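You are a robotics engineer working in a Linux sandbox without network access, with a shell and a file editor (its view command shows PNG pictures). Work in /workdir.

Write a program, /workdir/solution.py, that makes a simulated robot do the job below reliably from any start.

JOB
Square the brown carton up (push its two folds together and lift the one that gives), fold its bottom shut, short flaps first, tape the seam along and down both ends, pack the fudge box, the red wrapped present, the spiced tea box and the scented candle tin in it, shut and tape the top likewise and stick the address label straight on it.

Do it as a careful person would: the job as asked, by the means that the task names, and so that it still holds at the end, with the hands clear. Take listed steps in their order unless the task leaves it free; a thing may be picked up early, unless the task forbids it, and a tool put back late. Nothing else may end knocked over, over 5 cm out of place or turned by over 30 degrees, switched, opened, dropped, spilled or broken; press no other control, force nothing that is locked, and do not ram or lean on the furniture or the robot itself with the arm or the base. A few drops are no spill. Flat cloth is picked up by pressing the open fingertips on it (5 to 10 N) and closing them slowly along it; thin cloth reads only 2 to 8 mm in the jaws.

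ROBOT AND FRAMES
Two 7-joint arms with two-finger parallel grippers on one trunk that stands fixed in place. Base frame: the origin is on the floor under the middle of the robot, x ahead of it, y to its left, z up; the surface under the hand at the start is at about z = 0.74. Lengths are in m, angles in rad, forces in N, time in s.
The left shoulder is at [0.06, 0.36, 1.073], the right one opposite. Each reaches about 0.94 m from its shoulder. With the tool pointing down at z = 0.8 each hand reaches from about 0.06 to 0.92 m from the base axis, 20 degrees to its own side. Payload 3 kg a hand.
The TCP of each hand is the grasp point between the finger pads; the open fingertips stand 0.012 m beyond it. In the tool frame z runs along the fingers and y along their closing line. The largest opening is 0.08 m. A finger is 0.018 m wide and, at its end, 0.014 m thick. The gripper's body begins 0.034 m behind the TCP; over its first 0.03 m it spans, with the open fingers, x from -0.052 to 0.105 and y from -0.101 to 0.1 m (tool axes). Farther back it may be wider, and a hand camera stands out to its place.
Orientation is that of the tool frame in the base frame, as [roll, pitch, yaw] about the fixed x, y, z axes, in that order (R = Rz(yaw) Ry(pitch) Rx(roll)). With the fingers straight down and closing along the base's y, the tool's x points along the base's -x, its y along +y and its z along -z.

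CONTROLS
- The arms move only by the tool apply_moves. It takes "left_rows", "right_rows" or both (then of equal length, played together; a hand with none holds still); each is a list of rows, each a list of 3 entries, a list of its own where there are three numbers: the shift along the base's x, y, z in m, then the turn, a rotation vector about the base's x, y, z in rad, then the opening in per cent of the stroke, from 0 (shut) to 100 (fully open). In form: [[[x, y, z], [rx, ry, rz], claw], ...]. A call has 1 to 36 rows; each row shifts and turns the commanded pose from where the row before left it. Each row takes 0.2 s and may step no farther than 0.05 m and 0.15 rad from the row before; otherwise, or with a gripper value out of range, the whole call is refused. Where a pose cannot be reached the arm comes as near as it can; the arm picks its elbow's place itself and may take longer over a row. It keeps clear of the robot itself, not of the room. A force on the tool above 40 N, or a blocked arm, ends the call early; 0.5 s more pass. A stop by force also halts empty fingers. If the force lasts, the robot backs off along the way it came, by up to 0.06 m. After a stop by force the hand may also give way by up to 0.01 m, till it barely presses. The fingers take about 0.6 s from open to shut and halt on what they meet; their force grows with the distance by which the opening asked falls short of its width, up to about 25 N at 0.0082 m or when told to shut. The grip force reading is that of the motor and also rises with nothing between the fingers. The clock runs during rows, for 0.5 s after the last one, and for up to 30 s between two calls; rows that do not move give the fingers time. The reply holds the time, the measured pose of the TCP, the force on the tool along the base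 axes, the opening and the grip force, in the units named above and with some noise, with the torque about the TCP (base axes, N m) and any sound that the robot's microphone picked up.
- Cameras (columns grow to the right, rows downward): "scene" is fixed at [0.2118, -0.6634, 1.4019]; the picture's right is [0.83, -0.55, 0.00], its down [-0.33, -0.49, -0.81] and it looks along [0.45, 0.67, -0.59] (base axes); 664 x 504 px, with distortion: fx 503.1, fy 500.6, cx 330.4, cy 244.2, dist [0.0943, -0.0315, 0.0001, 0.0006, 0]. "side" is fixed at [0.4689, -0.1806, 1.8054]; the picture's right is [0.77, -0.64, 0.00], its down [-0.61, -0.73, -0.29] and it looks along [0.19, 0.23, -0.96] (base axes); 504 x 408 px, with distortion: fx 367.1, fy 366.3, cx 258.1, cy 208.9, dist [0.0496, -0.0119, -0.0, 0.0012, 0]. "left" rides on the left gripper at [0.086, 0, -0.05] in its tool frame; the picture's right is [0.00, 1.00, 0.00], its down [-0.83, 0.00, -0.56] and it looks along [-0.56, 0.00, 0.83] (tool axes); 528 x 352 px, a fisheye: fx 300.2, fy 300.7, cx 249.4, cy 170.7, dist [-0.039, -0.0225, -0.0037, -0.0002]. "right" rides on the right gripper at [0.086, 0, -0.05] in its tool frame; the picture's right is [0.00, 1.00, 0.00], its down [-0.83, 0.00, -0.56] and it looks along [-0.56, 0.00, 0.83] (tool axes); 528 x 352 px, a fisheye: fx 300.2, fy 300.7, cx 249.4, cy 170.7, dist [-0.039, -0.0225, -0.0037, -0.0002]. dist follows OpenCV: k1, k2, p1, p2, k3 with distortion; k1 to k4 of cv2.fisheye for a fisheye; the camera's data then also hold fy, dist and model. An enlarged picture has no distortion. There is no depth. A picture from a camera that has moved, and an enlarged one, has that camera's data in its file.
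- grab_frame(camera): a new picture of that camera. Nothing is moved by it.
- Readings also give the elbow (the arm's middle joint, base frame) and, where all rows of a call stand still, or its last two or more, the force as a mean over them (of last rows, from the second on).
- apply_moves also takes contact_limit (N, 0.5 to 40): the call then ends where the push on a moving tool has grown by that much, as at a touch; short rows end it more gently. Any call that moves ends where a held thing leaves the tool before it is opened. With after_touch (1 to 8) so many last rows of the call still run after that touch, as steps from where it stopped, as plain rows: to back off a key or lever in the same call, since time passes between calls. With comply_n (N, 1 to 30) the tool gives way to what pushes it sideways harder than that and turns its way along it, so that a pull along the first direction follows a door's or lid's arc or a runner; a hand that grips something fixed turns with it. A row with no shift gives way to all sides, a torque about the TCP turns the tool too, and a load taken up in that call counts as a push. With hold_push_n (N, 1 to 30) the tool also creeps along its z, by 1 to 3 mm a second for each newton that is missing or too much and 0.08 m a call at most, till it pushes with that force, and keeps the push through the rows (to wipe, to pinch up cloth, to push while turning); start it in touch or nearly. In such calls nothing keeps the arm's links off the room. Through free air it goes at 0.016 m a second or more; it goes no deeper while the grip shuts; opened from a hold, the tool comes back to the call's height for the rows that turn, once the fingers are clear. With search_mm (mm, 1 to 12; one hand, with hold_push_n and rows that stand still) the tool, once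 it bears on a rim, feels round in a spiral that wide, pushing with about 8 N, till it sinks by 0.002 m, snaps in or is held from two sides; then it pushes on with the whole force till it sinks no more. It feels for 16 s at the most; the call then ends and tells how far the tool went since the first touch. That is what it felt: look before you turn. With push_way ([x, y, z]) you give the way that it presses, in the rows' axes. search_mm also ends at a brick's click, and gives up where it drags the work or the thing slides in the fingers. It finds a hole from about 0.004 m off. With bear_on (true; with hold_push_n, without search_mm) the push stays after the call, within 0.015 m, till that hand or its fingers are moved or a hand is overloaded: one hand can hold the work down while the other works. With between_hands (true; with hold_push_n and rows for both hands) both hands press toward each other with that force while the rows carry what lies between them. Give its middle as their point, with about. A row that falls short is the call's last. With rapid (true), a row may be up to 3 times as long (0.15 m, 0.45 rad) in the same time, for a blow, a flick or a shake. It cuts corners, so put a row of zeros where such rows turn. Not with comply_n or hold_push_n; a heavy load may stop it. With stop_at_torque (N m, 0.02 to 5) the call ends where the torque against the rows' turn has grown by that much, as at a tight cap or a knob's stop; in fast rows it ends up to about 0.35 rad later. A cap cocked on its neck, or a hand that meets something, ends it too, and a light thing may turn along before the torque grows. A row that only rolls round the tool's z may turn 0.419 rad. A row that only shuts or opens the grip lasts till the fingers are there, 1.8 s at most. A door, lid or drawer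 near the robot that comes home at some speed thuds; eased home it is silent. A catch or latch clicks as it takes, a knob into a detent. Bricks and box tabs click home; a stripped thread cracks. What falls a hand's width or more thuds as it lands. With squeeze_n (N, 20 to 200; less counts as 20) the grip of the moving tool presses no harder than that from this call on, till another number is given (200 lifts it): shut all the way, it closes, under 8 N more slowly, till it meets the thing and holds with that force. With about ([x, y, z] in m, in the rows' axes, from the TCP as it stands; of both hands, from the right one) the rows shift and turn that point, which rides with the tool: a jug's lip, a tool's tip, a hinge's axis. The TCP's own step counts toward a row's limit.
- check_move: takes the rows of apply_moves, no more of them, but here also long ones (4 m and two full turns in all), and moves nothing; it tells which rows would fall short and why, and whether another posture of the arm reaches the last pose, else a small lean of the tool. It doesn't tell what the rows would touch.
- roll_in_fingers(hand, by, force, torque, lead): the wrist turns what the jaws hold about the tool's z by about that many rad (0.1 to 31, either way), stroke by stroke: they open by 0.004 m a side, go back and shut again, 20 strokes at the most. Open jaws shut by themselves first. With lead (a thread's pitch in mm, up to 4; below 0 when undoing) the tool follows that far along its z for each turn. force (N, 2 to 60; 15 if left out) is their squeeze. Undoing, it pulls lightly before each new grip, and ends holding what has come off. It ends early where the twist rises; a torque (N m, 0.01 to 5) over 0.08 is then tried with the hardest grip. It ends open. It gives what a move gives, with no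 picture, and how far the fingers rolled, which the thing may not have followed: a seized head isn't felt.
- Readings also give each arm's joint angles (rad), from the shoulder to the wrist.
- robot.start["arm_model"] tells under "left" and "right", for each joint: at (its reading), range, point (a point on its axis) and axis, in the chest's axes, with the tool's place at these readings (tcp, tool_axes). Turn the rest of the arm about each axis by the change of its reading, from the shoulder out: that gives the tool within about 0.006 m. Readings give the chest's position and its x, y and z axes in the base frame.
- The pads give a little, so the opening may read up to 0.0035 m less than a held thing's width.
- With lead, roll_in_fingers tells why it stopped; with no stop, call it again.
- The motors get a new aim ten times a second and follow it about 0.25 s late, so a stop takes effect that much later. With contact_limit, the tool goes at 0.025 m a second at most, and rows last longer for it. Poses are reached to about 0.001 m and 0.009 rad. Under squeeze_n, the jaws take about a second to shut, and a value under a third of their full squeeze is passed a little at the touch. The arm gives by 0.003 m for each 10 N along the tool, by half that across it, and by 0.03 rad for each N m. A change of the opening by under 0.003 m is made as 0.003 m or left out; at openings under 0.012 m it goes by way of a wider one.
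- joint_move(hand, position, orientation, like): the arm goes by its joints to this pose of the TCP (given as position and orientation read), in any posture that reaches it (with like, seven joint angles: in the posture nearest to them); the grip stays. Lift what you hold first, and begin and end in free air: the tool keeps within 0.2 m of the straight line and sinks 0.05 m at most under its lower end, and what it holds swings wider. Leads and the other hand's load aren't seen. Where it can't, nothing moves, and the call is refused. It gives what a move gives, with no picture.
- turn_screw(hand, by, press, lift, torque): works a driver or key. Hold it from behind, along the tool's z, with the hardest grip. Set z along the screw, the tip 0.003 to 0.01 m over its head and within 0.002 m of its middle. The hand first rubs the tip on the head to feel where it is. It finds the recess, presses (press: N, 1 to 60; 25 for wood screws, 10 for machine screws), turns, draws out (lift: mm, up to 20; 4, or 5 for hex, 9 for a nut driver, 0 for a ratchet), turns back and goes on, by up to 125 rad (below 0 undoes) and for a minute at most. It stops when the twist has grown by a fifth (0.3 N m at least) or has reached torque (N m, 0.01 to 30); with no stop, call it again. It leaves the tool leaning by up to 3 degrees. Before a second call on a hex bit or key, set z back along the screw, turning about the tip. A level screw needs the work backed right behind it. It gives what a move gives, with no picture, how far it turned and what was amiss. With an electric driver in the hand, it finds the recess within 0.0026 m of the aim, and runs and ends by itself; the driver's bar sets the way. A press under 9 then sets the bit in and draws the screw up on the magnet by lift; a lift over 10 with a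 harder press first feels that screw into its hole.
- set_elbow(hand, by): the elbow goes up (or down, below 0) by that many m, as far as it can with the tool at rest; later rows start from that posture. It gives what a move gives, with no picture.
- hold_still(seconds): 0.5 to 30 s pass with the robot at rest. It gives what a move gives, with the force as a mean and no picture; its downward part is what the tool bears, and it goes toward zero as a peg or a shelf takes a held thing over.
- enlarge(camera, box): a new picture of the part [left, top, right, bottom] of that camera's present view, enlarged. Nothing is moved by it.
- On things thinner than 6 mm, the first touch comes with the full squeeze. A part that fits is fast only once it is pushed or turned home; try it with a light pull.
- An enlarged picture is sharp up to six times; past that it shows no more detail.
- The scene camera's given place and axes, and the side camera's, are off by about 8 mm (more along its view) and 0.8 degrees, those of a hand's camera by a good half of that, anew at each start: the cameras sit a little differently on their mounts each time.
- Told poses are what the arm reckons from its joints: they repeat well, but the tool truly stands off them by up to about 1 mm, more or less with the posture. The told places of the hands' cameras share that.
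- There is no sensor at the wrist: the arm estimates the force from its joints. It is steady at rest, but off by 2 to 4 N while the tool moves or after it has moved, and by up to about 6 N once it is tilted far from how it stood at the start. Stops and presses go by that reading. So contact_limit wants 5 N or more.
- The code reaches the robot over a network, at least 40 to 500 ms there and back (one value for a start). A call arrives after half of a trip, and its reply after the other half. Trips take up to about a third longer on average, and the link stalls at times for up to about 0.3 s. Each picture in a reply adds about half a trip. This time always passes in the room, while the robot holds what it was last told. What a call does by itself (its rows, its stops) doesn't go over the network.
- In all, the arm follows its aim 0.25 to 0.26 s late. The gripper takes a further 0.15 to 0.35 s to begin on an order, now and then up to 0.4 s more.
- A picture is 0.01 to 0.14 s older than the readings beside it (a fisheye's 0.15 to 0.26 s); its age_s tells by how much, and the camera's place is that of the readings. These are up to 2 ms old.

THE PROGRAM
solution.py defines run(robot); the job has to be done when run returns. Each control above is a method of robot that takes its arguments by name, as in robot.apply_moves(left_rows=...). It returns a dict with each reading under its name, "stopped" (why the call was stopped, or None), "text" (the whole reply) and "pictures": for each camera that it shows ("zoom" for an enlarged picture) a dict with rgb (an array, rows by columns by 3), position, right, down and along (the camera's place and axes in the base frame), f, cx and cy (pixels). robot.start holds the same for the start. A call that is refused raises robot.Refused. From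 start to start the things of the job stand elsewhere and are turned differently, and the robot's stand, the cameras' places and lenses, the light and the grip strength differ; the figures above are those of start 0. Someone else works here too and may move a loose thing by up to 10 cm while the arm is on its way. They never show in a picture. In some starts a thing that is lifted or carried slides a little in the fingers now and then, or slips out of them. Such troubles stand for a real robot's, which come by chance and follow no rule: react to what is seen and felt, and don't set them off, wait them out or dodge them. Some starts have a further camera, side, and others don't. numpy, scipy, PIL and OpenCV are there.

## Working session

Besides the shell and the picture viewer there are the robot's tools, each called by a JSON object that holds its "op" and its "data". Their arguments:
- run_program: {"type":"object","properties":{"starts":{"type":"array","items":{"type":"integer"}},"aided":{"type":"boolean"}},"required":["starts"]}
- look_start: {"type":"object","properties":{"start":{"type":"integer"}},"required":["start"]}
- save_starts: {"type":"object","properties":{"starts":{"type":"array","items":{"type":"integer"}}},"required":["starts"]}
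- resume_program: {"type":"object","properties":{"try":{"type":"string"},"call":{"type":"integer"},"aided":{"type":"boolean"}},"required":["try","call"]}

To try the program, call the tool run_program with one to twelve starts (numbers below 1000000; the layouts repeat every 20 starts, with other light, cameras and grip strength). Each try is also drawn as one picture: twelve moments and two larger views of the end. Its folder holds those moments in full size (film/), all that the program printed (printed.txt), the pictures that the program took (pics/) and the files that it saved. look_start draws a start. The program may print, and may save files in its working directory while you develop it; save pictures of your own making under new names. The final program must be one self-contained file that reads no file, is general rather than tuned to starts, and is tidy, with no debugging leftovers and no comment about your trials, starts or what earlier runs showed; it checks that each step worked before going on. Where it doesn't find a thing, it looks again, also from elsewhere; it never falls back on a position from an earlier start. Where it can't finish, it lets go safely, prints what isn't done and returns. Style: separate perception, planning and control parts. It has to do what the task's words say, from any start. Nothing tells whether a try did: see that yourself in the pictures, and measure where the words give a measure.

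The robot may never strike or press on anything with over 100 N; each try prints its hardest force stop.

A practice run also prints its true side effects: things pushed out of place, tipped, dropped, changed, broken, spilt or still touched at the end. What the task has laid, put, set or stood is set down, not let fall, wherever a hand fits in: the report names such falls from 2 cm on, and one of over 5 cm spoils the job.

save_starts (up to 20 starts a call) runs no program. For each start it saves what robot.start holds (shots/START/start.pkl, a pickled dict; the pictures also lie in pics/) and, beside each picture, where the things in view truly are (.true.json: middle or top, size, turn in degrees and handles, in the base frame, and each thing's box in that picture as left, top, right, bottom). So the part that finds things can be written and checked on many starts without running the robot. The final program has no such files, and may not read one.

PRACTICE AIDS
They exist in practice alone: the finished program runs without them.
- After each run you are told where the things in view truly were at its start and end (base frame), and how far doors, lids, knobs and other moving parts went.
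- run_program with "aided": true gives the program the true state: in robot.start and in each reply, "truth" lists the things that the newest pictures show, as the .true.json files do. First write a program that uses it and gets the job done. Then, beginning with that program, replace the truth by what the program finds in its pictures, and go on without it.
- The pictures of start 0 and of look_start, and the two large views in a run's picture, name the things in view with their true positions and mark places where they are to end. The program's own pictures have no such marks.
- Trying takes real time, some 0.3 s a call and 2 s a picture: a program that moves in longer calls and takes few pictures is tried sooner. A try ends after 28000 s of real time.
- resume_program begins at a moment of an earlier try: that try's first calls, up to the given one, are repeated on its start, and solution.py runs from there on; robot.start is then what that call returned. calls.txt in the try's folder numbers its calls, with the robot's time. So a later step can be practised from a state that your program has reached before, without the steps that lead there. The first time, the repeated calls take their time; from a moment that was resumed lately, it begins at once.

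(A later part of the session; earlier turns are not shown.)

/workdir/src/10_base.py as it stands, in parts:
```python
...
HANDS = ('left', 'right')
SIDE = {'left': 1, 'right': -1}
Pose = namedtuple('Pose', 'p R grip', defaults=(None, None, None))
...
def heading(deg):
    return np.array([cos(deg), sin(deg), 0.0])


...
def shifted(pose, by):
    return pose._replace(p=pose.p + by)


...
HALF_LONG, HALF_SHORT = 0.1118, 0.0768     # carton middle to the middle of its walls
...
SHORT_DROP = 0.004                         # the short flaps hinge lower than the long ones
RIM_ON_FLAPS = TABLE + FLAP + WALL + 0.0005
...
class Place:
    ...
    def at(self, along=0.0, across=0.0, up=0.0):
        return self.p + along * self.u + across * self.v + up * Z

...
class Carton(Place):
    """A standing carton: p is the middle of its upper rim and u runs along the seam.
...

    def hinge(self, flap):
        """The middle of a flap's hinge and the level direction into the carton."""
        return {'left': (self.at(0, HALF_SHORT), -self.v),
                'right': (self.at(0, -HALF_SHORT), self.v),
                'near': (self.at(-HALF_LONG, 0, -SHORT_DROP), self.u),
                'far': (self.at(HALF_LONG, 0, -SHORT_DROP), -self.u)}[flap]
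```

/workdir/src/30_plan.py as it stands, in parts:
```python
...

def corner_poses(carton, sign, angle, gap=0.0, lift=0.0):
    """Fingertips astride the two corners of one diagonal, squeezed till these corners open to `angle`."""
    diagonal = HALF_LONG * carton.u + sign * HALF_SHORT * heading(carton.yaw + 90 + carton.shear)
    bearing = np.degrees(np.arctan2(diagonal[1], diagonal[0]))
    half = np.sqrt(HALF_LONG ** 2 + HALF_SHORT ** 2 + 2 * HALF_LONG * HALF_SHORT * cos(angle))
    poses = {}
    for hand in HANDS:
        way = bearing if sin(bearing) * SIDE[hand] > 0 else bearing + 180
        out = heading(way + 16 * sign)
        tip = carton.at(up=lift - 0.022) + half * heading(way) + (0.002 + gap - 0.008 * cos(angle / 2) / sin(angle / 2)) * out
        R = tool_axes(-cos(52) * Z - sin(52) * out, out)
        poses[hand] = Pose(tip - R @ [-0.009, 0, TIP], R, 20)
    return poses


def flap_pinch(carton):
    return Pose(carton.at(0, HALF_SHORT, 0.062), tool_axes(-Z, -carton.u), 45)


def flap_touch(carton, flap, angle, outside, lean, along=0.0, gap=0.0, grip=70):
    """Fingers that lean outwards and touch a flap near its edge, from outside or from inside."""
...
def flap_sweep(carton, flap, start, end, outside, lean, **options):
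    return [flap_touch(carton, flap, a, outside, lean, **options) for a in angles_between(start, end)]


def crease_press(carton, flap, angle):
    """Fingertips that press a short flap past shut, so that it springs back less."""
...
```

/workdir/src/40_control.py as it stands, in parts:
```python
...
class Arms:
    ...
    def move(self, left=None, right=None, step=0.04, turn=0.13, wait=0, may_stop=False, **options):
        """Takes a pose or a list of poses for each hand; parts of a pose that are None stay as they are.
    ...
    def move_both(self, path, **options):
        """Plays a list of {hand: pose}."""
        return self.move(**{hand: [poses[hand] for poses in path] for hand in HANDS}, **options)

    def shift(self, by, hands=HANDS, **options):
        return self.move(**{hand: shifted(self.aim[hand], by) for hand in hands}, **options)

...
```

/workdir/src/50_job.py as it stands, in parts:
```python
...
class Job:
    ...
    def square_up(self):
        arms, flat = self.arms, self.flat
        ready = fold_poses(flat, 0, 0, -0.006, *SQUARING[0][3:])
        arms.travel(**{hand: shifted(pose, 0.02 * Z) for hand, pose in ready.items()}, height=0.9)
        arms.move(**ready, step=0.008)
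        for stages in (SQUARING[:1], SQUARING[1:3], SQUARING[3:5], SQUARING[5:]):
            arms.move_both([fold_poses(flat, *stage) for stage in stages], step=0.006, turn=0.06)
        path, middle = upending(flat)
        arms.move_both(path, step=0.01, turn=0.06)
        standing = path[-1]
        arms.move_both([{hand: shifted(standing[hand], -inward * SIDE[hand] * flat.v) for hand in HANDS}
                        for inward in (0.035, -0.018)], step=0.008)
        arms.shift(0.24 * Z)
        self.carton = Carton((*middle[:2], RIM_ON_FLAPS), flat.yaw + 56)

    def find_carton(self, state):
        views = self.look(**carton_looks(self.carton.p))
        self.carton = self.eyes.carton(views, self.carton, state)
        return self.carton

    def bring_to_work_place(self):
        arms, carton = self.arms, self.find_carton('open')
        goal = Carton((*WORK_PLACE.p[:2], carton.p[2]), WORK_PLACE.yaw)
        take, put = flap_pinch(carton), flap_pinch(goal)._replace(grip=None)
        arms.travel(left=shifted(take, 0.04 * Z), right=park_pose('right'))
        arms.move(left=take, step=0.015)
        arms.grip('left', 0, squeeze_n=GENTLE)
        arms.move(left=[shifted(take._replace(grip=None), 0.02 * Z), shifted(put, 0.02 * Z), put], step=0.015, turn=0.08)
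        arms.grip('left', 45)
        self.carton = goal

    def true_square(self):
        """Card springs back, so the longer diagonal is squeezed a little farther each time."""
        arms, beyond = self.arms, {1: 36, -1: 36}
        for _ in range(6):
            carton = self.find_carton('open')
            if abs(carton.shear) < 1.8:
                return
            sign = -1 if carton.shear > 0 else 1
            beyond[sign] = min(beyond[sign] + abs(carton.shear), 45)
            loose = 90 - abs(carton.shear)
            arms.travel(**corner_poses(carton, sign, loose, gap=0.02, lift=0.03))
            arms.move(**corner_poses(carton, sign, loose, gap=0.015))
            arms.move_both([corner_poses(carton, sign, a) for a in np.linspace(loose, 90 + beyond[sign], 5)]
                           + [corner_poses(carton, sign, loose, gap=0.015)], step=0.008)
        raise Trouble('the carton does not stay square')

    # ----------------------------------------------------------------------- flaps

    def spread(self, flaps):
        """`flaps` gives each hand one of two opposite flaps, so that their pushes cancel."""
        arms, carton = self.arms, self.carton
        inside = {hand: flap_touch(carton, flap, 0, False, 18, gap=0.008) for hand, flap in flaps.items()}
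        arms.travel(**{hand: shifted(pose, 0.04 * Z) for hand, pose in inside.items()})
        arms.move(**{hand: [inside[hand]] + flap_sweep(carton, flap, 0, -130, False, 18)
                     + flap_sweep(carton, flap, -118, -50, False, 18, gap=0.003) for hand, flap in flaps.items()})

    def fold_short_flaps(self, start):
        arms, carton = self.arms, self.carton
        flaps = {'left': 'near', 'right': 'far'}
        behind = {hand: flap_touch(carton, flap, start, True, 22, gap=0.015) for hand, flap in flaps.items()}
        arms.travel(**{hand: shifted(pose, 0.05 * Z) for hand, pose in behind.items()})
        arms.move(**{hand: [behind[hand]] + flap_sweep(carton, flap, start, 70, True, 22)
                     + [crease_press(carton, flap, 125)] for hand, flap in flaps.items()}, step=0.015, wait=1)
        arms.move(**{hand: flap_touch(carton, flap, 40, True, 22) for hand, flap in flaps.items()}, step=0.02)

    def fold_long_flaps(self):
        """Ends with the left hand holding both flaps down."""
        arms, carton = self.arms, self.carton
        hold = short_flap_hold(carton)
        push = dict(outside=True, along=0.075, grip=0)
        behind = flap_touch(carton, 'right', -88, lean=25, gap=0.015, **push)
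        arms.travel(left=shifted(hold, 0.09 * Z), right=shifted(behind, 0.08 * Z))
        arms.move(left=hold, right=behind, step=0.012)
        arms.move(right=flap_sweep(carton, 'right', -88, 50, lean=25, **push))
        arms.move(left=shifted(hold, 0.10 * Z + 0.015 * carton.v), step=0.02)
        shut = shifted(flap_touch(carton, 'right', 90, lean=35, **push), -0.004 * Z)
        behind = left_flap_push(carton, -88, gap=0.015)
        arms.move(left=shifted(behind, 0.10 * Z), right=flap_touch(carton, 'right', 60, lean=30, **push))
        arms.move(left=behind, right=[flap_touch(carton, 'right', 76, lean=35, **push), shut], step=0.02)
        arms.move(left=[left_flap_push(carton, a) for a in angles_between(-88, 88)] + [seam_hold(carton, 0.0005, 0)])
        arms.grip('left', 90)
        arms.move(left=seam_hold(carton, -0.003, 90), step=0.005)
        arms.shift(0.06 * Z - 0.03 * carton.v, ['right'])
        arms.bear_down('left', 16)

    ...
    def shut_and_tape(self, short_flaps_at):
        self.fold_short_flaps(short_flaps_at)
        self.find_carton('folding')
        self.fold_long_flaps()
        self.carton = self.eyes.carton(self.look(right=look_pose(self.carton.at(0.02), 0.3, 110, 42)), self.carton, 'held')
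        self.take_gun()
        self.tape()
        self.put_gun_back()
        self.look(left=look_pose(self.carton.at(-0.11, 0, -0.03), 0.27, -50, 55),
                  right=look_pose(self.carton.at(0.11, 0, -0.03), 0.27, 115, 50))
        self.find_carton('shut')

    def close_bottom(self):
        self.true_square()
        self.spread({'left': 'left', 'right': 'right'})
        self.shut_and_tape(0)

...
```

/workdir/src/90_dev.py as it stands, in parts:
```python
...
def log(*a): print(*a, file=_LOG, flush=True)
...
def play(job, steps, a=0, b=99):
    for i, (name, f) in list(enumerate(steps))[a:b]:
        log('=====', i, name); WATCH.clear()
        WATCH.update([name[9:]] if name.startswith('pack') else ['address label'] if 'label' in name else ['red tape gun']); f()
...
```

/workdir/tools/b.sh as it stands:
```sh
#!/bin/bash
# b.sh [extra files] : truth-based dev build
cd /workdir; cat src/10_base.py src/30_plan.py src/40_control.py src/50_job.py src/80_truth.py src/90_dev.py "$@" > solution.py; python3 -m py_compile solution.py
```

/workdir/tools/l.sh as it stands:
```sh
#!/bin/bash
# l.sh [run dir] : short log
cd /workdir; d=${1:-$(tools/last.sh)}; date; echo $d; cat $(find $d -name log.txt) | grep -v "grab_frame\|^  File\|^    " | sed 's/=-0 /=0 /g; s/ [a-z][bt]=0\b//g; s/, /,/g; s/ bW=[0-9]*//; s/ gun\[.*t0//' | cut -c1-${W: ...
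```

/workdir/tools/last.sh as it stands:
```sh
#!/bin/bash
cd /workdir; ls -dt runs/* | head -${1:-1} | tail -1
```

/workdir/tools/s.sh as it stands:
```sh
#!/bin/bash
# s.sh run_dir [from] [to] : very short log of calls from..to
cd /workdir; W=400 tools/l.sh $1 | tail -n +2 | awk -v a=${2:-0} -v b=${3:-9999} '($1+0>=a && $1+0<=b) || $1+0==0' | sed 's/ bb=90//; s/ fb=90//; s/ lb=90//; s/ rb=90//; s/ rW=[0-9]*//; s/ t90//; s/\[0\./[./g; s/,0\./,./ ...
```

{"op": "run_program", "data": {"starts": [1,4,11], "aided": true}}

```text
start 1: the program ran to its end; ended at 21 s after 11 calls; force stops 1, the hardest at 40 N; side effects: none; picture: runs/049_start1/film.png
truly, at the start (base frame, m): brown carton middle [0.631, -0.094, 0.742], turned -76.0 degrees; fudge box middle [0.65, 0.204, 0.761], turned 5.0 degrees; brown carton inside top [0.588, -0.105, 0.818], turned -76.0 degrees; red wrapped present middle [0.54, 0.284, 0.763], turned 7.0 degrees; spiced tea box middle [0.64, 0.295, 0.765], turned 10.0 degrees; scented candle tin middle [0.552, 0.191, 0.764], turned -83.0 degrees; address label middle [0.764, 0.203, 0.815], turned -104.0 degrees; plywood mat middle [0.596, 0.243, 0.743], turned -83.0 degrees; brown carton back bottom flap middle [0.581, -0.261, 0.751], turned to 0.0 degrees (shut 90.0, open 0.0); label feeder middle [0.789, 0.197, 0.777], turned -104.0 degrees; brown carton front bottom flap middle [0.545, -0.115, 0.742], turned to 0.0 degrees (shut 90.0, open 0.0); brown carton back wall middle [0.667, -0.24, 0.751], turned to 178.0 degrees (shut 90.0, open 0.0); brown carton left bottom flap middle [0.54, -0.08, 0.748], turned to 0.0 degrees (shut 90.0, open 0.0); brown carton left wall middle [0.623, -0.06, 0.748], turned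 to 2.0 degrees (shut 90.0, open 0.0); brown carton back top flap middle [0.753, -0.218, 0.751], turned to 0.0 degrees (shut 90.0, open 0.0); red tape gun middle [0.649, -0.42, 0.769], turned 10.0 degrees
truly, at the end (base frame, m): brown carton middle [0.577, -0.033, 0.742], turned -90.0 degrees; fudge box middle [0.65, 0.204, 0.761], turned 5.0 degrees; brown carton inside top [0.532, -0.033, 0.818], turned -90.0 degrees; red wrapped present middle [0.54, 0.284, 0.763], turned 7.0 degrees; spiced tea box middle [0.64, 0.295, 0.765], turned 10.0 degrees; scented candle tin middle [0.552, 0.191, 0.764], turned -83.0 degrees; address label middle [0.764, 0.203, 0.815], turned -104.0 degrees; brown carton left wall middle [0.577, 0.002, 0.748], turned to 2.0 degrees (shut 90.0, open 0.0); brown carton right wall middle [0.578, -0.218, 0.744], turned to 2.0 degrees (shut 90.0, open 0.0); brown carton right bottom flap middle [0.493, -0.218, 0.744], turned to -0.0 degrees (shut 90.0, open 0.0); brown carton left bottom flap middle [0.492, 0.002, 0.748], turned to 0.0 degrees (shut 90.0, open 0.0); brown carton back wall middle [0.578, -0.183, 0.751], turned to 178.0 degrees (shut 90.0, open 0.0); brown carton left top flap middle [0.662, 0.003, 0.748], turned to 0.0 degrees (shut 90.0, open 0.0); brown carton right top flap middle [0.663, -0.217, 0.744], turned to -0.0 degrees (shut 90.0, open 0.0); brown carton back bottom flap middle [0.489, -0.183, 0.751], turned to 0.0 degrees (shut 90.0, open 0.0); brown carton front bottom flap middle [0.488, -0.033, 0.742], turned to 0.1 degrees (shut 90.0, open 0.0)
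truly, parts that move: brown carton back bottom flap turns from 90 (shut) to 0 (open) degrees: 0 at the start, 0 to 0 on the way, 0 at the end; brown carton front bottom flap turns from 90 (shut) to 0 (open) degrees: 0 at the start, 0 to 0.1 on the way, 0.1 at the end; brown carton back wall turns from 90 (shut) to 0 (open) degrees: 178 at the start, 178 to 178 on the way, 178 at the end; brown carton left bottom flap turns from 90 (shut) to 0 (open) degrees: 0 at the start, 0 to 0 on the way, 0 at the end; brown carton left wall turns from 90 (shut) to 0 (open) degrees: 2 at the start, 2 to 2 on the way, 2 at the end; brown carton back top flap turns from 90 (shut) to 0 (open) degrees: 0 at the start, 0 to 0 on the way, 0 at the end; brown carton left top flap turns from 90 (shut) to 0 (open) degrees: 0 at the start, 0 to 0 on the way, 0 at the end; brown carton front top flap turns from 90 (shut) to 0 (open) degrees: 0 at the start, 0 to 0 on the way, 0 at the end
<run_path>.Trouble: a move was stopped: stopped in row 3 (right hand): the force on the tool passed its limit at 40 N (the readings are from after the stop); the commanded pose is now the measured one

start 4: the program ran to its end; ended at 72 s after 33 calls; force stops 0; side effects: none; picture: runs/049_start4/film.png
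truly, at the start (base frame, m): brown carton middle [0.634, -0.049, 0.742], turned -101.0 degrees; fudge box middle [0.63, 0.202, 0.761], turned -14.0 degrees; brown carton inside top [0.59, -0.041, 0.818], turned -101.0 degrees; red wrapped present middle [0.553, 0.314, 0.763], turned -12.0 degrees; spiced tea box middle [0.651, 0.292, 0.765], turned -9.0 degrees; scented candle tin middle [0.534, 0.222, 0.764], turned -102.0 degrees; address label middle [0.763, 0.218, 0.815], turned -95.0 degrees; brown carton back bottom flap middle [0.517, -0.179, 0.751], turned to 0.0 degrees (shut 90.0, open 0.0); brown carton back wall middle [0.604, -0.196, 0.751], turned to 178.0 degrees (shut 90.0, open 0.0); plywood mat middle [0.592, 0.257, 0.743], turned -102.0 degrees; brown carton front bottom flap middle [0.547, -0.032, 0.742], turned to 0.0 degrees (shut 90.0, open 0.0); brown carton right bottom flap middle [0.514, -0.214, 0.744], turned to -0.0 degrees (shut 90.0, open 0.0); brown carton left bottom flap middle [0.558, 0.002, 0.748], turned to 0.0 degrees (shut 90.0, open 0.0); brown carton right wall middle [0.597, -0.231, 0.744], turned to 2.0 degrees (shut 90.0, open 0.0); brown carton left wall middle [0.641, -0.015, 0.748], turned to 2.0 degrees (shut 90.0, open 0.0); brown carton back top flap middle [0.691, -0.214, 0.751], turned to 0.0 degrees (shut 90.0, open 0.0)
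truly, at the end (base frame, m): brown carton middle [0.615, -0.019, 0.866], turned 165.0 degrees; fudge box middle [0.63, 0.202, 0.761], turned -14.0 degrees; brown carton inside top [0.595, -0.093, 0.911], turned 165.0 degrees; red wrapped present middle [0.553, 0.314, 0.763], turned -12.0 degrees; spiced tea box middle [0.651, 0.292, 0.765], turned -9.0 degrees; scented candle tin middle [0.534, 0.222, 0.764], turned -102.0 degrees; address label middle [0.763, 0.218, 0.815], turned -95.0 degrees; brown carton front bottom flap middle [0.615, -0.019, 0.955], turned to -0.0 degrees (shut 90.0, open 0.0); brown carton back bottom flap middle [0.531, -0.148, 0.955], turned to 0.0 degrees (shut 90.0, open 0.0); brown carton right bottom flap middle [0.465, -0.054, 0.951], turned to -0.0 degrees (shut 90.0, open 0.0); brown carton left bottom flap middle [0.681, -0.113, 0.951], turned to 0.0 degrees (shut 90.0, open 0.0); brown carton back wall middle [0.531, -0.148, 0.866], turned to 108.4 degrees (shut 90.0, open 0.0); brown carton right wall middle [0.465, -0.054, 0.866], turned to 71.6 degrees (shut 90.0, open 0.0); brown carton left wall middle [0.681, -0.113, 0.866], turned to 71.6 degrees (shut 90.0, open 0.0); brown carton front top flap middle [0.615, -0.019, 0.778], turned to 0.0 degrees (shut 90.0, open 0.0); brown carton right top flap middle [0.466, -0.054, 0.782], turned to 0.6 degrees (shut 90.0, open 0.0)
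truly, parts that move: brown carton back bottom flap turns from 90 (shut) to 0 (open) degrees: 0 at the start, 0 to 0 on the way, 0 at the end; brown carton back wall turns from 90 (shut) to 0 (open) degrees: 178 at the start, 91.3 to 178 on the way, 108.4 at the end; brown carton front bottom flap turns from 90 (shut) to 0 (open) degrees: 0 at the start, 0 to 0.2 on the way, -0 at the end; brown carton right bottom flap turns from 90 (shut) to 0 (open) degrees: -0 at the start, -0 to -0 on the way, -0 at the end; brown carton left bottom flap turns from 90 (shut) to 0 (open) degrees: 0 at the start, 0 to 0 on the way, 0 at the end; brown carton right wall turns from 90 (shut) to 0 (open) degrees: 2 at the start, 2 to 88.7 on the way, 71.6 at the end; brown carton left wall turns from 90 (shut) to 0 (open) degrees: 2 at the start, 2 to 88.7 on the way, 71.6 at the end; brown carton back top flap turns from 90 (shut) to 0 (open) degrees: 0 at the start, 0 to 0.3 on the way, 0.3 at the end
<run_path>.Trouble: a move was stopped: out of reach

start 11: the program ran to its end; ended at 72 s after 31 calls; force stops 0; side effects: none; picture: runs/049_start11/film.png
truly, at the start (base frame, m): brown carton middle [0.631, -0.078, 0.742], turned -97.0 degrees; fudge box middle [0.629, 0.206, 0.761], turned -6.0 degrees; brown carton inside top [0.587, -0.072, 0.818], turned -97.0 degrees; red wrapped present middle [0.537, 0.306, 0.763], turned -4.0 degrees; spiced tea box middle [0.637, 0.297, 0.765], turned -1.0 degrees; scented candle tin middle [0.531, 0.212, 0.764], turned -94.0 degrees; address label middle [0.758, 0.224, 0.815], turned -108.0 degrees; brown carton back wall middle [0.613, -0.226, 0.751], turned to 178.0 degrees (shut 90.0, open 0.0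); brown carton right wall middle [0.609, -0.261, 0.744], turned to 2.0 degrees (shut 90.0, open 0.0); brown carton back bottom flap middle [0.525, -0.215, 0.751], turned to 0.0 degrees (shut 90.0, open 0.0); brown carton right bottom flap middle [0.524, -0.251, 0.744], turned to -0.0 degrees (shut 90.0, open 0.0); brown carton back top flap middle [0.701, -0.237, 0.751], turned to 0.0 degrees (shut 90.0, open 0.0); brown carton right top flap middle [0.693, -0.272, 0.744], turned to -0.0 degrees (shut 90.0, open 0.0); brown carton front bottom flap middle [0.543, -0.067, 0.742], turned to 0.0 degrees (shut 90.0, open 0.0); red tape gun middle [0.653, -0.416, 0.769], turned 8.0 degrees; brown carton left wall middle [0.636, -0.043, 0.748], turned to 2.0 degrees (shut 90.0, open 0.0)
truly, at the end (base frame, m): brown carton middle [0.617, -0.02, 0.866], turned 165.0 degrees; fudge box middle [0.629, 0.206, 0.761], turned -6.0 degrees; brown carton inside top [0.597, -0.094, 0.911], turned 165.0 degrees; red wrapped present middle [0.537, 0.306, 0.763], turned -4.0 degrees; spiced tea box middle [0.637, 0.297, 0.765], turned -1.0 degrees; scented candle tin middle [0.531, 0.212, 0.764], turned -94.0 degrees; address label middle [0.758, 0.224, 0.815], turned -108.0 degrees; brown carton front bottom flap middle [0.617, -0.02, 0.955], turned to 0.2 degrees (shut 90.0, open 0.0); brown carton back bottom flap middle [0.532, -0.148, 0.955], turned to -0.0 degrees (shut 90.0, open 0.0); brown carton right bottom flap middle [0.467, -0.054, 0.951], turned to -0.0 degrees (shut 90.0, open 0.0); brown carton left bottom flap middle [0.682, -0.114, 0.951], turned to -0.0 degrees (shut 90.0, open 0.0); brown carton back wall middle [0.532, -0.148, 0.866], turned to 108.7 degrees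 (shut 90.0, open 0.0); brown carton right wall middle [0.467, -0.054, 0.866], turned to 71.3 degrees (shut 90.0, open 0.0); brown carton left wall middle [0.682, -0.114, 0.866], turned to 71.3 degrees (shut 90.0, open 0.0); brown carton front top flap middle [0.617, -0.02, 0.778], turned to -0.2 degrees (shut 90.0, open 0.0); brown carton right top flap middle [0.467, -0.054, 0.782], turned to 0.1 degrees (shut 90.0, open 0.0)
truly, parts that move: brown carton back wall turns from 90 (shut) to 0 (open) degrees: 178 at the start, 92.1 to 178 on the way, 108.7 at the end; brown carton right wall turns from 90 (shut) to 0 (open) degrees: 2 at the start, 2 to 87.9 on the way, 71.3 at the end; brown carton back bottom flap turns from 90 (shut) to 0 (open) degrees: 0 at the start, 0 to 0 on the way, -0 at the end; brown carton right bottom flap turns from 90 (shut) to 0 (open) degrees: -0 at the start, -0 to -0 on the way, -0 at the end; brown carton back top flap turns from 90 (shut) to 0 (open) degrees: 0 at the start, 0 to 0.5 on the way, 0.5 at the end; brown carton right top flap turns from 90 (shut) to 0 (open) degrees: -0 at the start, -0 to 0.1 on the way, 0.1 at the end; brown carton front bottom flap turns from 90 (shut) to 0 (open) degrees: 0 at the start, -0.4 to 0.2 on the way, 0.2 at the end; brown carton left wall turns from 90 (shut) to 0 (open) degrees: 2 at the start, 2 to 87.9 on the way, 71.3 at the end
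<run_path>.Trouble: a move was stopped: out of reach
```

```bash
cd /workdir; tools/s.sh runs/049_start1 7; W=330 tools/s.sh runs/049_start4 9;  W=330 tools/s.sh runs/049_start11 29; tools/s.sh runs/041_start0 9 18
```

```text
runs/049_start1
===== 0 lay the carton out
7 t16 look:495 L[1,0,1] o80.2 R[-1,-2,-1] o80.2 | C[.577,-.033,.742] y-90 t0 lW=2
===== 1 square the carton up
10 t20 square_up:517 L[0,-1,1] o38.4 R[-1,-2,1] o38 | C[.577,-.033,.742] y-90 t0 lW=2
11 t21 square_up:518 L[1,-2,-1] o38 R[1,-3,2] o38 | C[.577,-.033,.742] y-90 t0 lW=2 !! stopped in row 3 (right hand): the force on the tool passed its limit at 40 N (the readings are from af
Traceback (most recent call last):
<run_path>.Trouble: a move was stopped: stopped in row 3 (right hand): the force on the tool passed its limit at 40 N (the readings are from after the stop); the commanded pose is now the me

runs/049_start4
===== 0 lay the carton out
===== 1 square the carton up
10 t17 square_up:517 L[-3,1,0] o37.8 R[-2,1,1] o38.5 | C[.575,-.03,.742] y-90 t0 lW=2
11 t18 square_up:518 L[-4,1,3] o37.8 R[-2,0,0] o38.5 | C[.575,-.03,.742] y-90 t0 lW=2 rt=-0
12 t20 square_up:520 L[-2,28,8] o37.8 R[0,-25,1] o38.5 | C[.574,-.029,.742] y-90 t0 lW=2 rt=-0
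13 t21 square_up:520 L[0,25,-2] o37.8 R[-1,-25,2] o38.5 | C[.574,-.029,.743] y-90 t0 lW=2 rt=-0
14 t22 square_up:520 L[-1,29,0] o37.8 R[0,-25,2] o38.5 | C[.574,-.029,.754] y-90 t7 lW=8 rt=1
15 t29 square_up:520 L[0,6,0] o37.8 R[1,-2,-2] o38.5 | C[.573,-.061,.819] y-90 t23 lW=82 rt=1
16 t36 square_up:522 L[-2,8,3] o37.8 R[0,-1,3] o38.5 | C[.515,-.07,.866] y-112 lW=89 rt=1
17 t40 square_up:524 L[-1,6,1] o37.8 R[1,1,2] o38.5 | C[.522,-.059,.866] y-109 lW=81 rt=1
18 t42 square_up:526 L[0,6,0] o37.8 R[0,1,0] o38.5 | C[.522,-.059,.866] y-109 lW=81 rt=1
===== 2 carry
19 t45 look:495 L[1,1,-2] o79.9 R[-1,0,0] o79.9 | C[.522,-.059,.866] y-109 lW=81 rt=1
20 t46 look:495 L[1,1,-2] o79.9 R[0,1,0] o79.9 | C[.522,-.059,.866] y-109 lW=81 rt=1
23 t52 bring_to_work_place:538 L[-2,0,-1] o35.6 R[-2,3,0] o79.9 | C[.522,-.059,.866] y-109 lW=81 rt=1
24 t53 bring_to_work_place:538 L[-1,0,-2] o35.6 R[-2,3,0] o79.9 | C[.522,-.059,.866] y-109 lW=81 rb=-0
25 t54 bring_to_work_place:539 L[-2,1,0] o35.6 R[-2,2,1] o79.9 | C[.522,-.059,.866] y-109 lW=81 rt=1
26 t57 bring_to_work_place:540 L[-1,0,0] o3.2 R[-2,2,1] o79.9 | C[.521,-.058,.866] y-109 lW=76 rb=-0
27 t62 bring_to_work_place:541 L[-2,2,-1] o3.2 R[0,0,0] o79.9 | C[.615,-.019,.866] y165 lW=72 rb=-0
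28 t64 bring_to_work_place:542 L[-2,2,-2] o36.4 R[0,0,-1] o79.9 | C[.615,-.019,.866] y165 lW=72 rb=-0
===== 3 shut and tape the bottom
29 t67 look:495 L[0,0,-1] o79.9 R[-1,1,-2] o79.9 | C[.615,-.019,.866] y165 lW=72 rt=1
30 t68 look:495 L[0,0,-1] o79.9 R[-1,0,0] o79.9 | C[.615,-.019,.866] y165 lW=72 rt=1
33 t72 true_square:555 L[-1,2,0] o16.9 R[1,0,-2] o15.8 | C[.615,-.019,.866] y165 lW=72 rt=1 left hand out of reach,approached as far as the arm can: row 9 (row 9: the arm is stretched; short by 0.012 m and 0.087 rad)
Traceback (most recent call last):
<run_path>.Trouble: a move was stopped: out of reach

runs/049_start11
===== 0 lay the carton out
===== 1 square the carton up
===== 2 carry
===== 3 shut and tape the bottom
31 t71 true_square:555 L[1,1,0] o15.6 R[0,1,1] o15.9 | C[.617,-.02,.866] y165 lW=71 left hand out of reach,approached as far as the arm can: row 9 (row 9: the arm is stretched; short by 0.014 m and 0.087 rad)
Traceback (most recent call last):
<run_path>.Trouble: a move was stopped: out of reach

runs/041_start0
===== 0 lay the carton out
===== 1 square the carton up
10 t21 square_up:497 L[-1,0,2] o38.6 R[-1,0,0] o38.4 | C[.578,-.031,.742] y-90 t0 lW=2
11 t22 square_up:498 L[-1,2,3] o38.4 R[0,0,3] o38.6 | C[.578,-.031,.742] y-90 t0 lW=2
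12 t24 square_up:500 L[0,25,10] o38.4 R[-1,-26,4] o38.4 | C[.578,-.031,.742] y-90 t0 lW=2
13 t25 square_up:500 L[0,25,0] o38.4 R[-1,-25,3] o38.4 | C[.578,-.03,.743] y-90 t0 lW=2
14 t27 square_up:500 L[-1,26,2] o38.4 R[-1,-25,3] o38.4 | C[.579,-.031,.755] y-90 t7 lW=9
15 t34 square_up:500 L[1,1,2] o38.6 R[-2,-3,1] o38.4 | C[.577,-.062,.819] y-90 t23 lW=82 rb=-0
16 t42 square_up:502 L[4,1,9] o39.1 R[0,-3,1] o38.4 | C[.52,-.071,.866] y-113 lW=88
17 t44 square_up:504 L[5,1,5] o38.4 R[-1,-4,3] o38.4 | C[.49,-.092,.866] y-135 bt=2 lW=135 !! stopped in row 9 (right hand): the force on the tool passed its limit at 43 N (the readings are 
Traceback (most recent call last):
<run_path>.Trouble: a move was stopped: stopped in row 9 (right hand): the force on the tool passed its limit at 43 N (the readings are from after the stop); the commanded pose is now the me
```

```bash
cd /workdir; python3 - <<'E'
s=open('src/10_base.py').read()
old=s[s.index("    def hinge(self, flap):"):]
new='''    def hinge(self, flap):
        """The middle of a flap's hinge and the level direction into the carton."""
        side, ahead = HALF_SHORT * heading(self.yaw + 90 + self.shear), heading(self.yaw + self.shear)
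        return {'left': (self.p + side, -self.v),
                'right': (self.p - side, self.v),
                'near': (self.at(-HALF_LONG, 0, -SHORT_DROP), ahead),
                'far': (self.at(HALF_LONG, 0, -SHORT_DROP), -ahead)}[flap]

    def squared(self, share=1.0):
        """The same carton with that share of its shear taken out."""
        return Carton(self.p, self.yaw + 0.3 * share * self.shear, (1 - share) * self.shear, self.flaps)

'''
s=s.replace(old,new); open('src/10_base.py','w').write(s)
s=open('src/50_job.py').read()
old=s[s.index("    def true_square"):s.index("    # ----------------------------------------------------------------------- flaps")]
s=s.replace(old,'')
s=s.replace("        self.true_square()\n        self.spread({'left': 'left', 'right': 'right'})\n","        self.find_carton('open')\n        self.spread({'left': 'left', 'right': 'right'})\n        self.find_carton('open')\n")
s=s.replace("        arms, carton = self.arms, self.carton\n        inside =","        arms, carton = self.arms, self.carton.squared(0.5)\n        inside =")
old=s[s.index("        arms.move(**{hand: [behind[hand]] + flap_sweep(carton, flap, start, 70"):s.index("    def fold_long_flaps")]
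new='''        arms.move(**{hand: [behind[hand]] + flap_sweep(carton, flap, start, 20, True, 22)
                     for hand, flap in flaps.items()}, step=0.015)
        for a in (30, 40, 50, 60, 70):
            arms.move(**{hand: flap_touch(carton.squared((a - 20) / 50), flap, a, True, 22)
                         for hand, flap in flaps.items()}, step=0.015)
        carton = carton.squared()
        for a in (80, 90):
            arms.move(**{hand: flap_touch(carton, flap, a, True, 20) for hand, flap in flaps.items()}, step=0.015)
        arms.move(**{hand: crease_press(carton, flap, 125) for hand, flap in flaps.items()}, step=0.015, wait=1)
        arms.move(**{hand: flap_touch(carton, flap, 40, True, 22) for hand, flap in flaps.items()}, step=0.02)

'''
s=s.replace(old,new)
s=s.replace("        self.find_carton('folding')\n        self.fold_long_flaps()","        self.carton = self.find_carton('folding').squared()\n        self.fold_long_flaps()")
s=s.replace("        arms.move(**ready, step=0.008)\n","        arms.move(**{hand: shifted(pose, 0.004 * Z) for hand, pose in ready.items()}, step=0.008)\n        arms.move(**ready, step=0.001)\n")
open('src/50_job.py','w').write(s)
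s=open('src/30_plan.py').read()
old=s[s.index("def corner_poses"):s.index("def flap_pinch")]
s=s.replace(old,'')
s=s.replace("Pose(carton.at(0, HALF_SHORT, 0.062), tool_axes","Pose(carton.hinge('left')[0] + 0.062 * Z, tool_axes")
open('src/30_plan.py','w').write(s)
E
cat > dev/t1.py <<'E'
CALL0=30
def main(job,steps):
    job.carton=Carton((0.58,-0.09,RIM_ON_FLAPS),-15); play(job,steps,3)
E
tools/b.sh dev/t1.py
```

```text
(no output)
```

{"op": "resume_program", "data": {"try": "049_start4", "call": 30, "aided": true}}

```text
start 4: the program ran to its end; ended at 97 s after 19 calls; force stops 1, the hardest at 46 N; side effects: parcel back bottom is still touched; parcel front bottom is still touched; picture: runs/050_start4/film.png
truly, at the start (base frame, m): brown carton middle [0.634, -0.049, 0.742], turned -101.0 degrees; fudge box middle [0.63, 0.202, 0.761], turned -14.0 degrees; brown carton inside top [0.59, -0.041, 0.818], turned -101.0 degrees; red wrapped present middle [0.553, 0.314, 0.763], turned -12.0 degrees; spiced tea box middle [0.651, 0.292, 0.765], turned -9.0 degrees; scented candle tin middle [0.534, 0.222, 0.764], turned -102.0 degrees; address label middle [0.763, 0.218, 0.815], turned -95.0 degrees; brown carton back bottom flap middle [0.517, -0.179, 0.751], turned to 0.0 degrees (shut 90.0, open 0.0); brown carton back wall middle [0.604, -0.196, 0.751], turned to 178.0 degrees (shut 90.0, open 0.0); plywood mat middle [0.592, 0.257, 0.743], turned -102.0 degrees; brown carton front bottom flap middle [0.547, -0.032, 0.742], turned to 0.0 degrees (shut 90.0, open 0.0); brown carton right bottom flap middle [0.514, -0.214, 0.744], turned to -0.0 degrees (shut 90.0, open 0.0); brown carton left bottom flap middle [0.558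, 0.002, 0.748], turned to 0.0 degrees (shut 90.0, open 0.0); brown carton right wall middle [0.597, -0.231, 0.744], turned to 2.0 degrees (shut 90.0, open 0.0); brown carton left wall middle [0.641, -0.015, 0.748], turned to 2.0 degrees (shut 90.0, open 0.0); brown carton back top flap middle [0.691, -0.214, 0.751], turned to 0.0 degrees (shut 90.0, open 0.0)
truly, at the end (base frame, m): brown carton middle [0.602, -0.009, 0.866], turned -129.0 degrees; fudge box middle [0.63, 0.202, 0.761], turned -14.0 degrees; brown carton inside top [0.662, -0.057, 0.911], turned -129.0 degrees; red wrapped present middle [0.553, 0.314, 0.763], turned -12.0 degrees; spiced tea box middle [0.651, 0.292, 0.765], turned -9.0 degrees; scented candle tin middle [0.534, 0.222, 0.764], turned -102.0 degrees; address label middle [0.763, 0.218, 0.815], turned -95.0 degrees; brown carton back bottom flap middle [0.608, -0.183, 0.909], turned to -101.7 degrees (shut 90.0, open 0.0); brown carton front bottom flap middle [0.575, 0.013, 0.903], turned to -112.7 degrees (shut 90.0, open 0.0); brown carton back wall middle [0.578, -0.159, 0.866], turned to 151.9 degrees (shut 90.0, open 0.0); brown carton right bottom flap middle [0.521, -0.17, 0.951], turned to 1.3 degrees (shut 90.0, open 0.0); brown carton left bottom flap middle [0.66, 0.001, 0.951], turned to 1.4 degrees (shut 90.0, open 0.0); brown carton right wall middle [0.52, -0.17, 0.866], turned to 28.1 degrees (shut 90.0, open 0.0); brown carton left wall middle [0.661, 0.001, 0.866], turned to 28.1 degrees (shut 90.0, open 0.0); brown carton right top flap middle [0.517, -0.169, 0.781], turned to -3.9 degrees (shut 90.0, open 0.0); brown carton front top flap middle [0.602, -0.009, 0.778], turned to 0.9 degrees (shut 90.0, open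 0.0)
truly, parts that move: brown carton back bottom flap turns from 90 (shut) to 0 (open) degrees: 0 at the start, -101.7 to 0 on the way, -101.7 at the end; brown carton back wall turns from 90 (shut) to 0 (open) degrees: 178 at the start, 91.3 to 178 on the way, 151.9 at the end; brown carton front bottom flap turns from 90 (shut) to 0 (open) degrees: 0 at the start, -112.7 to 0.2 on the way, -112.7 at the end; brown carton right bottom flap turns from 90 (shut) to 0 (open) degrees: -0 at the start, -0 to 3.2 on the way, 1.3 at the end; brown carton left bottom flap turns from 90 (shut) to 0 (open) degrees: 0 at the start, 0 to 2.4 on the way, 1.4 at the end; brown carton right wall turns from 90 (shut) to 0 (open) degrees: 2 at the start, 2 to 88.7 on the way, 28.1 at the end; brown carton left wall turns from 90 (shut) to 0 (open) degrees: 2 at the start, 2 to 88.7 on the way, 28.1 at the end; brown carton back top flap turns from 90 (shut) to 0 (open) degrees: 0 at the start, -1 to 0.5 on the way, -1 at the end
<run_path>.Trouble: a move was stopped: stopped in row 3 (right hand): the force on the tool passed its limit at 46 N (the readings are from after the stop); the commanded pose is now the measured one
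```

```bash
cd /workdir; W=200 tools/s.sh $(tools/last.sh)
```

```text
runs/050_start4
===== 3 shut and tape the bottom
31 t70 look:485 L[-1,1,-1] o79.9 R[0,0,-1] o79.9 | C[.615,-.019,.866] y165 lW=72 rt=1
34 t74 spread:542 L[-1,3,-1] o56.2 R[0,-1,0] o56.2 | C[.615,-.019,.866] y165 lW=72 rb=-0
35 t78 spread:543 L[0,3,-1] o56.2 R[-2,1,-1] o56.2 | C[.615,-.018,.866] y162 bb=-64 fb=-62 lW=82 rb=-0
36 t82 look:485 L[-1,1,-1] o79.9 R[0,0,-1] o79.9 | C[.615,-.018,.866] y162 bb=-64 fb=-62 lW=82 rt=1
39 t86 fold_short_flaps:550 L[1,0,0] o56.5 R[0,-1,0] o56.2 | C[.615,-.018,.866] y162 bb=-64 fb=-62 lW=82 rt=1
40 t87 fold_short_flaps:550 L[0,1,0] o56.5 R[0,0,0] o56.2 | C[.615,-.018,.866] y162 bb=-64 fb=-62 lW=82 rt=1
41 t89 fold_short_flaps:551 L[-1,2,-1] o56.5 R[0,0,1] o56.2 | C[.62,-.009,.866] y-170 bb=-64 fb=-62 lW=54 lb=2 rb=3 rt=1
42 fold_short_flaps:554 L[0,3,-2] o56.5 R[-1,1,0] o56.2 | C[.607,.001,.866] y-156 t90 bb=-64 fb=-62 lW=50 lb=2 rb=2 rt=1
43 t91 fold_short_flaps:554 L[1,3,-2] o56.5 R[-1,1,-1] o56.2 | C[.596,.004,.866] y-144 bb=-64 fb=-62 lW=45 lb=2 rb=2 rt=1
44 t92 fold_short_flaps:554 L[2,1,-2] o56.5 R[0,0,0] o56.2 | C[.591,-.003,.866] y-135 bb=-64 fb=-62 lW=39 lb=2 rb=2 rt=1
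45 t93 fold_short_flaps:554 L[-1,0,-2] o56.5 R[3,1,1] o56.2 | C[.592,-.005,.866] y-131 bb=-64 fb=-62 lW=34 lb=2 rb=2 rt=1
46 t94 fold_short_flaps:554 L[-1,0,0] o56.5 R[2,1,5] o55.8 | C[.597,-.006,.866] y-130 bb=-72 fb=-70 lW=29 lb=2 rb=2 rt=1
47 t95 fold_short_flaps:558 L[-1,2,2] o56.5 R[0,0,2] o56.2 | C[.602,-.007,.866] y-129 bb=-84 bt=-1 fb=-83 lW=25 lb=1 rb=2 rt=1
48 t96 fold_short_flaps:558 L[-3,3,5] o56.9 R[0,-1,7] o56.2 | C[.604,-.008,.866] y-129 bb=-96 bt=-1 fb=-97 lW=23 lb=1 rb=2 rt=1
49 t97 fold_short_flaps:559 L[0,3,5] o56.9 R[1,2,4] o55.8 | C[.602,-.009,.867] y-129 bb=-102 fb=-113 ft=1 lW=28 lb=1 rb=1 rt=-4 !! stopped in row 3 (right hand): the force on the tool passed its limit
Traceback (most recent call last):
<run_path>.Trouble: a move was stopped: stopped in row 3 (right hand): the force on the tool passed its limit at 46 N (the readings are from after the stop); the commanded pose is now the measured one
```

```bash
cd /workdir; tools/s.sh runs/042_start0 0 22 | tail -12; grep -c . runs/042_start0/calls.txt; sed -n 16,19p runs/042_start0/calls.txt | cut -c1-250; cat > dev/t1.py <<'E'
CALL0=16
def main(job,steps):
    a=job.arms; s={h:a.aim[h]._replace(grip=48) for h in HANDS}; log(s['left'].p,s['right'].p)
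    def go(x,wait=2): log('stroke',x); a.move_both([{h:shifted(s[h],-x*SIDE[h]*Y) for h in HANDS}],step=0.008,wait=wait,may_stop=True)
    for x in (0.01,0.02,0.03,0.035,0.02,0.0,-0.018, 0.035,0.04,-0.018,0.04): go(x)
    go(0.04,25); go(-0.018); go(0.044); go(-0.018)
E
tools/b.sh dev/t1.py
```

```text
runs/042_start0
[-0.443,1.272,.908,1.499,.438,1.538,-.604] [-0.129,1.061,.134,1.276,.682,2.185,-.995] [.374,.437,1.1179] [.374,-.3901,1.1561] {'left': Pose(p=array([.5641,.0449,.8779]),R=array([[-0.7098, 0.
18 t44  L[5,0,6] o38.6 R[0,-4,2] o38.4 | C[.504,-.093,.866] y-122 lW=125
19 t47  L[4,0,5] o38.6 R[-2,-3,2] o38.4 | C[.486,-.092,.866] y-134 lW=135 !! stopped in row 10 (right hand): the force on the tool changed by as much as was asked; the commanded pose now lie
[array([ 0.0006,-.0432,-.0005]),array([ 0.0003, 0.0438,-.0001])]
21 t50  L[5,-1,6] o38.6 R[-1,0,1] o38.4 | C[.496,-.053,.866] y-126 lW=95
22 t53  L[5,0,5] o38.4 R[0,-1,2] o38.2 | C[.486,-.081,.866] y-133 lW=125
[array([-0.0009,-.0433,-.0001]),array([.    ,.0434,.0004])]
31
16 41.5 s apply_moves
17 41.9 s grab_frame
18 43.8 s apply_moves
19 46.7 s apply_moves
```

{"op": "resume_program", "data": {"try": "049_start4", "call": 16, "aided": true}}

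```text
start 4: the program ran to its end; ended at 70 s after 15 calls; force stops 0; side effects: none; picture: runs/051_start4/film.png
truly, at the start (base frame, m): brown carton middle [0.634, -0.049, 0.742], turned -101.0 degrees; fudge box middle [0.63, 0.202, 0.761], turned -14.0 degrees; brown carton inside top [0.59, -0.041, 0.818], turned -101.0 degrees; red wrapped present middle [0.553, 0.314, 0.763], turned -12.0 degrees; spiced tea box middle [0.651, 0.292, 0.765], turned -9.0 degrees; scented candle tin middle [0.534, 0.222, 0.764], turned -102.0 degrees; address label middle [0.763, 0.218, 0.815], turned -95.0 degrees; brown carton back bottom flap middle [0.517, -0.179, 0.751], turned to 0.0 degrees (shut 90.0, open 0.0); brown carton back wall middle [0.604, -0.196, 0.751], turned to 178.0 degrees (shut 90.0, open 0.0); plywood mat middle [0.592, 0.257, 0.743], turned -102.0 degrees; brown carton front bottom flap middle [0.547, -0.032, 0.742], turned to 0.0 degrees (shut 90.0, open 0.0); brown carton right bottom flap middle [0.514, -0.214, 0.744], turned to -0.0 degrees (shut 90.0, open 0.0); brown carton left bottom flap middle [0.558, 0.002, 0.748], turned to 0.0 degrees (shut 90.0, open 0.0); brown carton right wall middle [0.597, -0.231, 0.744], turned to 2.0 degrees (shut 90.0, open 0.0); brown carton left wall middle [0.641, -0.015, 0.748], turned to 2.0 degrees (shut 90.0, open 0.0); brown carton back top flap middle [0.691, -0.214, 0.751], turned to 0.0 degrees (shut 90.0, open 0.0)
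truly, at the end (base frame, m): brown carton middle [0.485, -0.058, 0.866], turned -129.0 degrees; fudge box middle [0.63, 0.202, 0.761], turned -14.0 degrees; brown carton inside top [0.544, -0.106, 0.911], turned -129.0 degrees; red wrapped present middle [0.553, 0.314, 0.763], turned -12.0 degrees; spiced tea box middle [0.651, 0.292, 0.765], turned -9.0 degrees; scented candle tin middle [0.534, 0.222, 0.764], turned -102.0 degrees; address label middle [0.763, 0.218, 0.815], turned -95.0 degrees; brown carton left wall middle [0.621, -0.012, 0.866], turned to 97.9 degrees (shut 90.0, open 0.0); brown carton right wall middle [0.479, -0.185, 0.866], turned to 97.9 degrees (shut 90.0, open 0.0); brown carton back wall middle [0.616, -0.138, 0.866], turned to 82.1 degrees (shut 90.0, open 0.0); brown carton left bottom flap middle [0.621, -0.012, 0.951], turned to 0.0 degrees (shut 90.0, open 0.0); brown carton right bottom flap middle [0.479, -0.184, 0.951], turned to -0.0 degrees (shut 90.0, open 0.0); brown carton left top flap middle [0.621, -0.012, 0.782], turned to 0.0 degrees (shut 90.0, open 0.0); brown carton back bottom flap middle [0.616, -0.138, 0.955], turned to 0.0 degrees (shut 90.0, open 0.0); brown carton right top flap middle [0.479, -0.184, 0.782], turned to 0.6 degrees (shut 90.0, open 0.0); brown carton back top flap middle [0.616, -0.138, 0.778], turned to 0.1 degrees (shut 90.0, open 0.0)
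truly, parts that move: brown carton back bottom flap turns from 90 (shut) to 0 (open) degrees: 0 at the start, 0 to 0 on the way, 0 at the end; brown carton back wall turns from 90 (shut) to 0 (open) degrees: 178 at the start, 45.8 to 178 on the way, 82.1 at the end; brown carton front bottom flap turns from 90 (shut) to 0 (open) degrees: 0 at the start, 0 to 0 on the way, 0 at the end; brown carton right bottom flap turns from 90 (shut) to 0 (open) degrees: -0 at the start, -0 to -0 on the way, -0 at the end; brown carton left bottom flap turns from 90 (shut) to 0 (open) degrees: 0 at the start, 0 to 0 on the way, 0 at the end; brown carton right wall turns from 90 (shut) to 0 (open) degrees: 2 at the start, 2 to 134.2 on the way, 97.9 at the end; brown carton left wall turns from 90 (shut) to 0 (open) degrees: 2 at the start, 2 to 134.2 on the way, 97.9 at the end; brown carton back top flap turns from 90 (shut) to 0 (open) degrees: 0 at the start, 0 to 0.1 on the way, 0.1 at the end
```

```bash
cd /workdir; W=200 tools/s.sh $(tools/last.sh) | paste - - | cut -c1-220
```

```text
runs/051_start4	[.5603 0.0466 0.8773] [ 0.5641 -0.2269  0.8786]
stroke 0.01	17 t38  L[-1,10,3] o37.8 R[0,-3,1] o38.5 | C[.514,-.079,.866] y-113 lW=101 rt=1
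stroke 0.02	18 t40  L[-1,9,3] o37.8 R[0,-2,2] o38.5 | C[.514,-.089,.866] y-113 lW=114 rt=1
stroke 0.03	19 t41  L[-1,8,2] o37.8 R[1,-2,2] o38.5 | C[.502,-.093,.866] y-121 lW=126 rt=1
stroke 0.035	20 t42  L[0,8,1] o37.8 R[0,-1,2] o38.5 | C[.49,-.09,.866] y-128 lW=130 rt=1
stroke 0.02	21 t44  L[-1,8,2] o37.8 R[1,0,3] o38.5 | C[.502,-.083,.866] y-120 lW=115 rt=1
stroke 0.0	22 t45  L[2,7,1] o37.8 R[0,0,3] o38.5 | C[.516,-.071,.866] y-112 lW=94 rt=1
stroke -0.018	23 t47  L[2,6,1] o37.8 R[0,1,2] o38.5 | C[.518,-.066,.866] y-110 lW=88 rt=1
stroke 0.035	24 t50  L[-1,9,1] o37.8 R[0,0,2] o38.5 | C[.495,-.095,.866] y-125 lW=130 rt=1
stroke 0.04	25 t51  L[-1,9,1] o37.8 R[0,0,3] o38.5 | C[.489,-.095,.866] y-129 lW=134 rt=1
stroke -0.018	26 t54  L[0,4,1] o37.8 R[1,0,3] o38.5 | C[.515,-.073,.866] y-112 lW=94 rt=1
stroke 0.04	27 t56  L[1,6,1] o37.8 R[1,0,2] o38.5 | C[.49,-.096,.866] y-128 lW=134 rt=1
stroke 0.04	28 t62  L[1,6,1] o37.8 R[1,0,2] o38.5 | C[.49,-.095,.866] y-128 lW=134 rt=1
stroke -0.018	29 t65  L[0,5,0] o37.8 R[0,0,2] o38.5 | C[.511,-.074,.866] y-114 lW=98 rt=1
stroke 0.044	30 t68  L[1,6,2] o37.8 R[1,-1,2] o38.5 | C[.477,-.089,.866] y-137 lW=133 rt=1
stroke -0.018	31 t70  L[-2,6,2] o37.8 R[1,0,2] o38.5 | C[.485,-.058,.866] y-129 lW=98 rt=1
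```

```bash
cd /workdir; python3 - <<'E'
s=open('src/50_job.py').read()
old=s[s.index("        standing = path[-1]"):s.index("        arms.shift(0.24 * Z)")]
new='''        squeezed, loose = ({hand: shifted(pose, -inward * SIDE[hand] * flat.v) for hand, pose in path[-1].items()}
                           for inward in (0.040, -0.018))
        arms.move(**squeezed, step=0.005)
        arms.robot.hold_still(seconds=14)
        arms.move(**loose, step=0.008)
'''
s=s.replace(old,new)
old=s[s.index("        arms.move(**{hand: [behind[hand]] + flap_sweep(carton, flap, start, 20"):s.index("    def fold_long_flaps")]
new='''        arms.move(**{hand: [behind[hand]] + flap_sweep(carton, flap, start, 70, True, 22)
                     + [crease_press(carton, flap, 125)] for hand, flap in flaps.items()}, step=0.015, wait=1)
        arms.move(**{hand: flap_touch(carton, flap, 40, True, 22) for hand, flap in flaps.items()}, step=0.02)

'''
s=s.replace(old,new)
s=s.replace("""        arms, carton = self.arms, self.carton
        flaps = {'left': 'near', 'right': 'far'}""","""        arms, carton = self.arms, self.carton.squared()
        flaps = {'left': 'near', 'right': 'far'}""")
open('src/50_job.py','w').write(s)
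E
tools/b.sh
```

```text
(no output)
```

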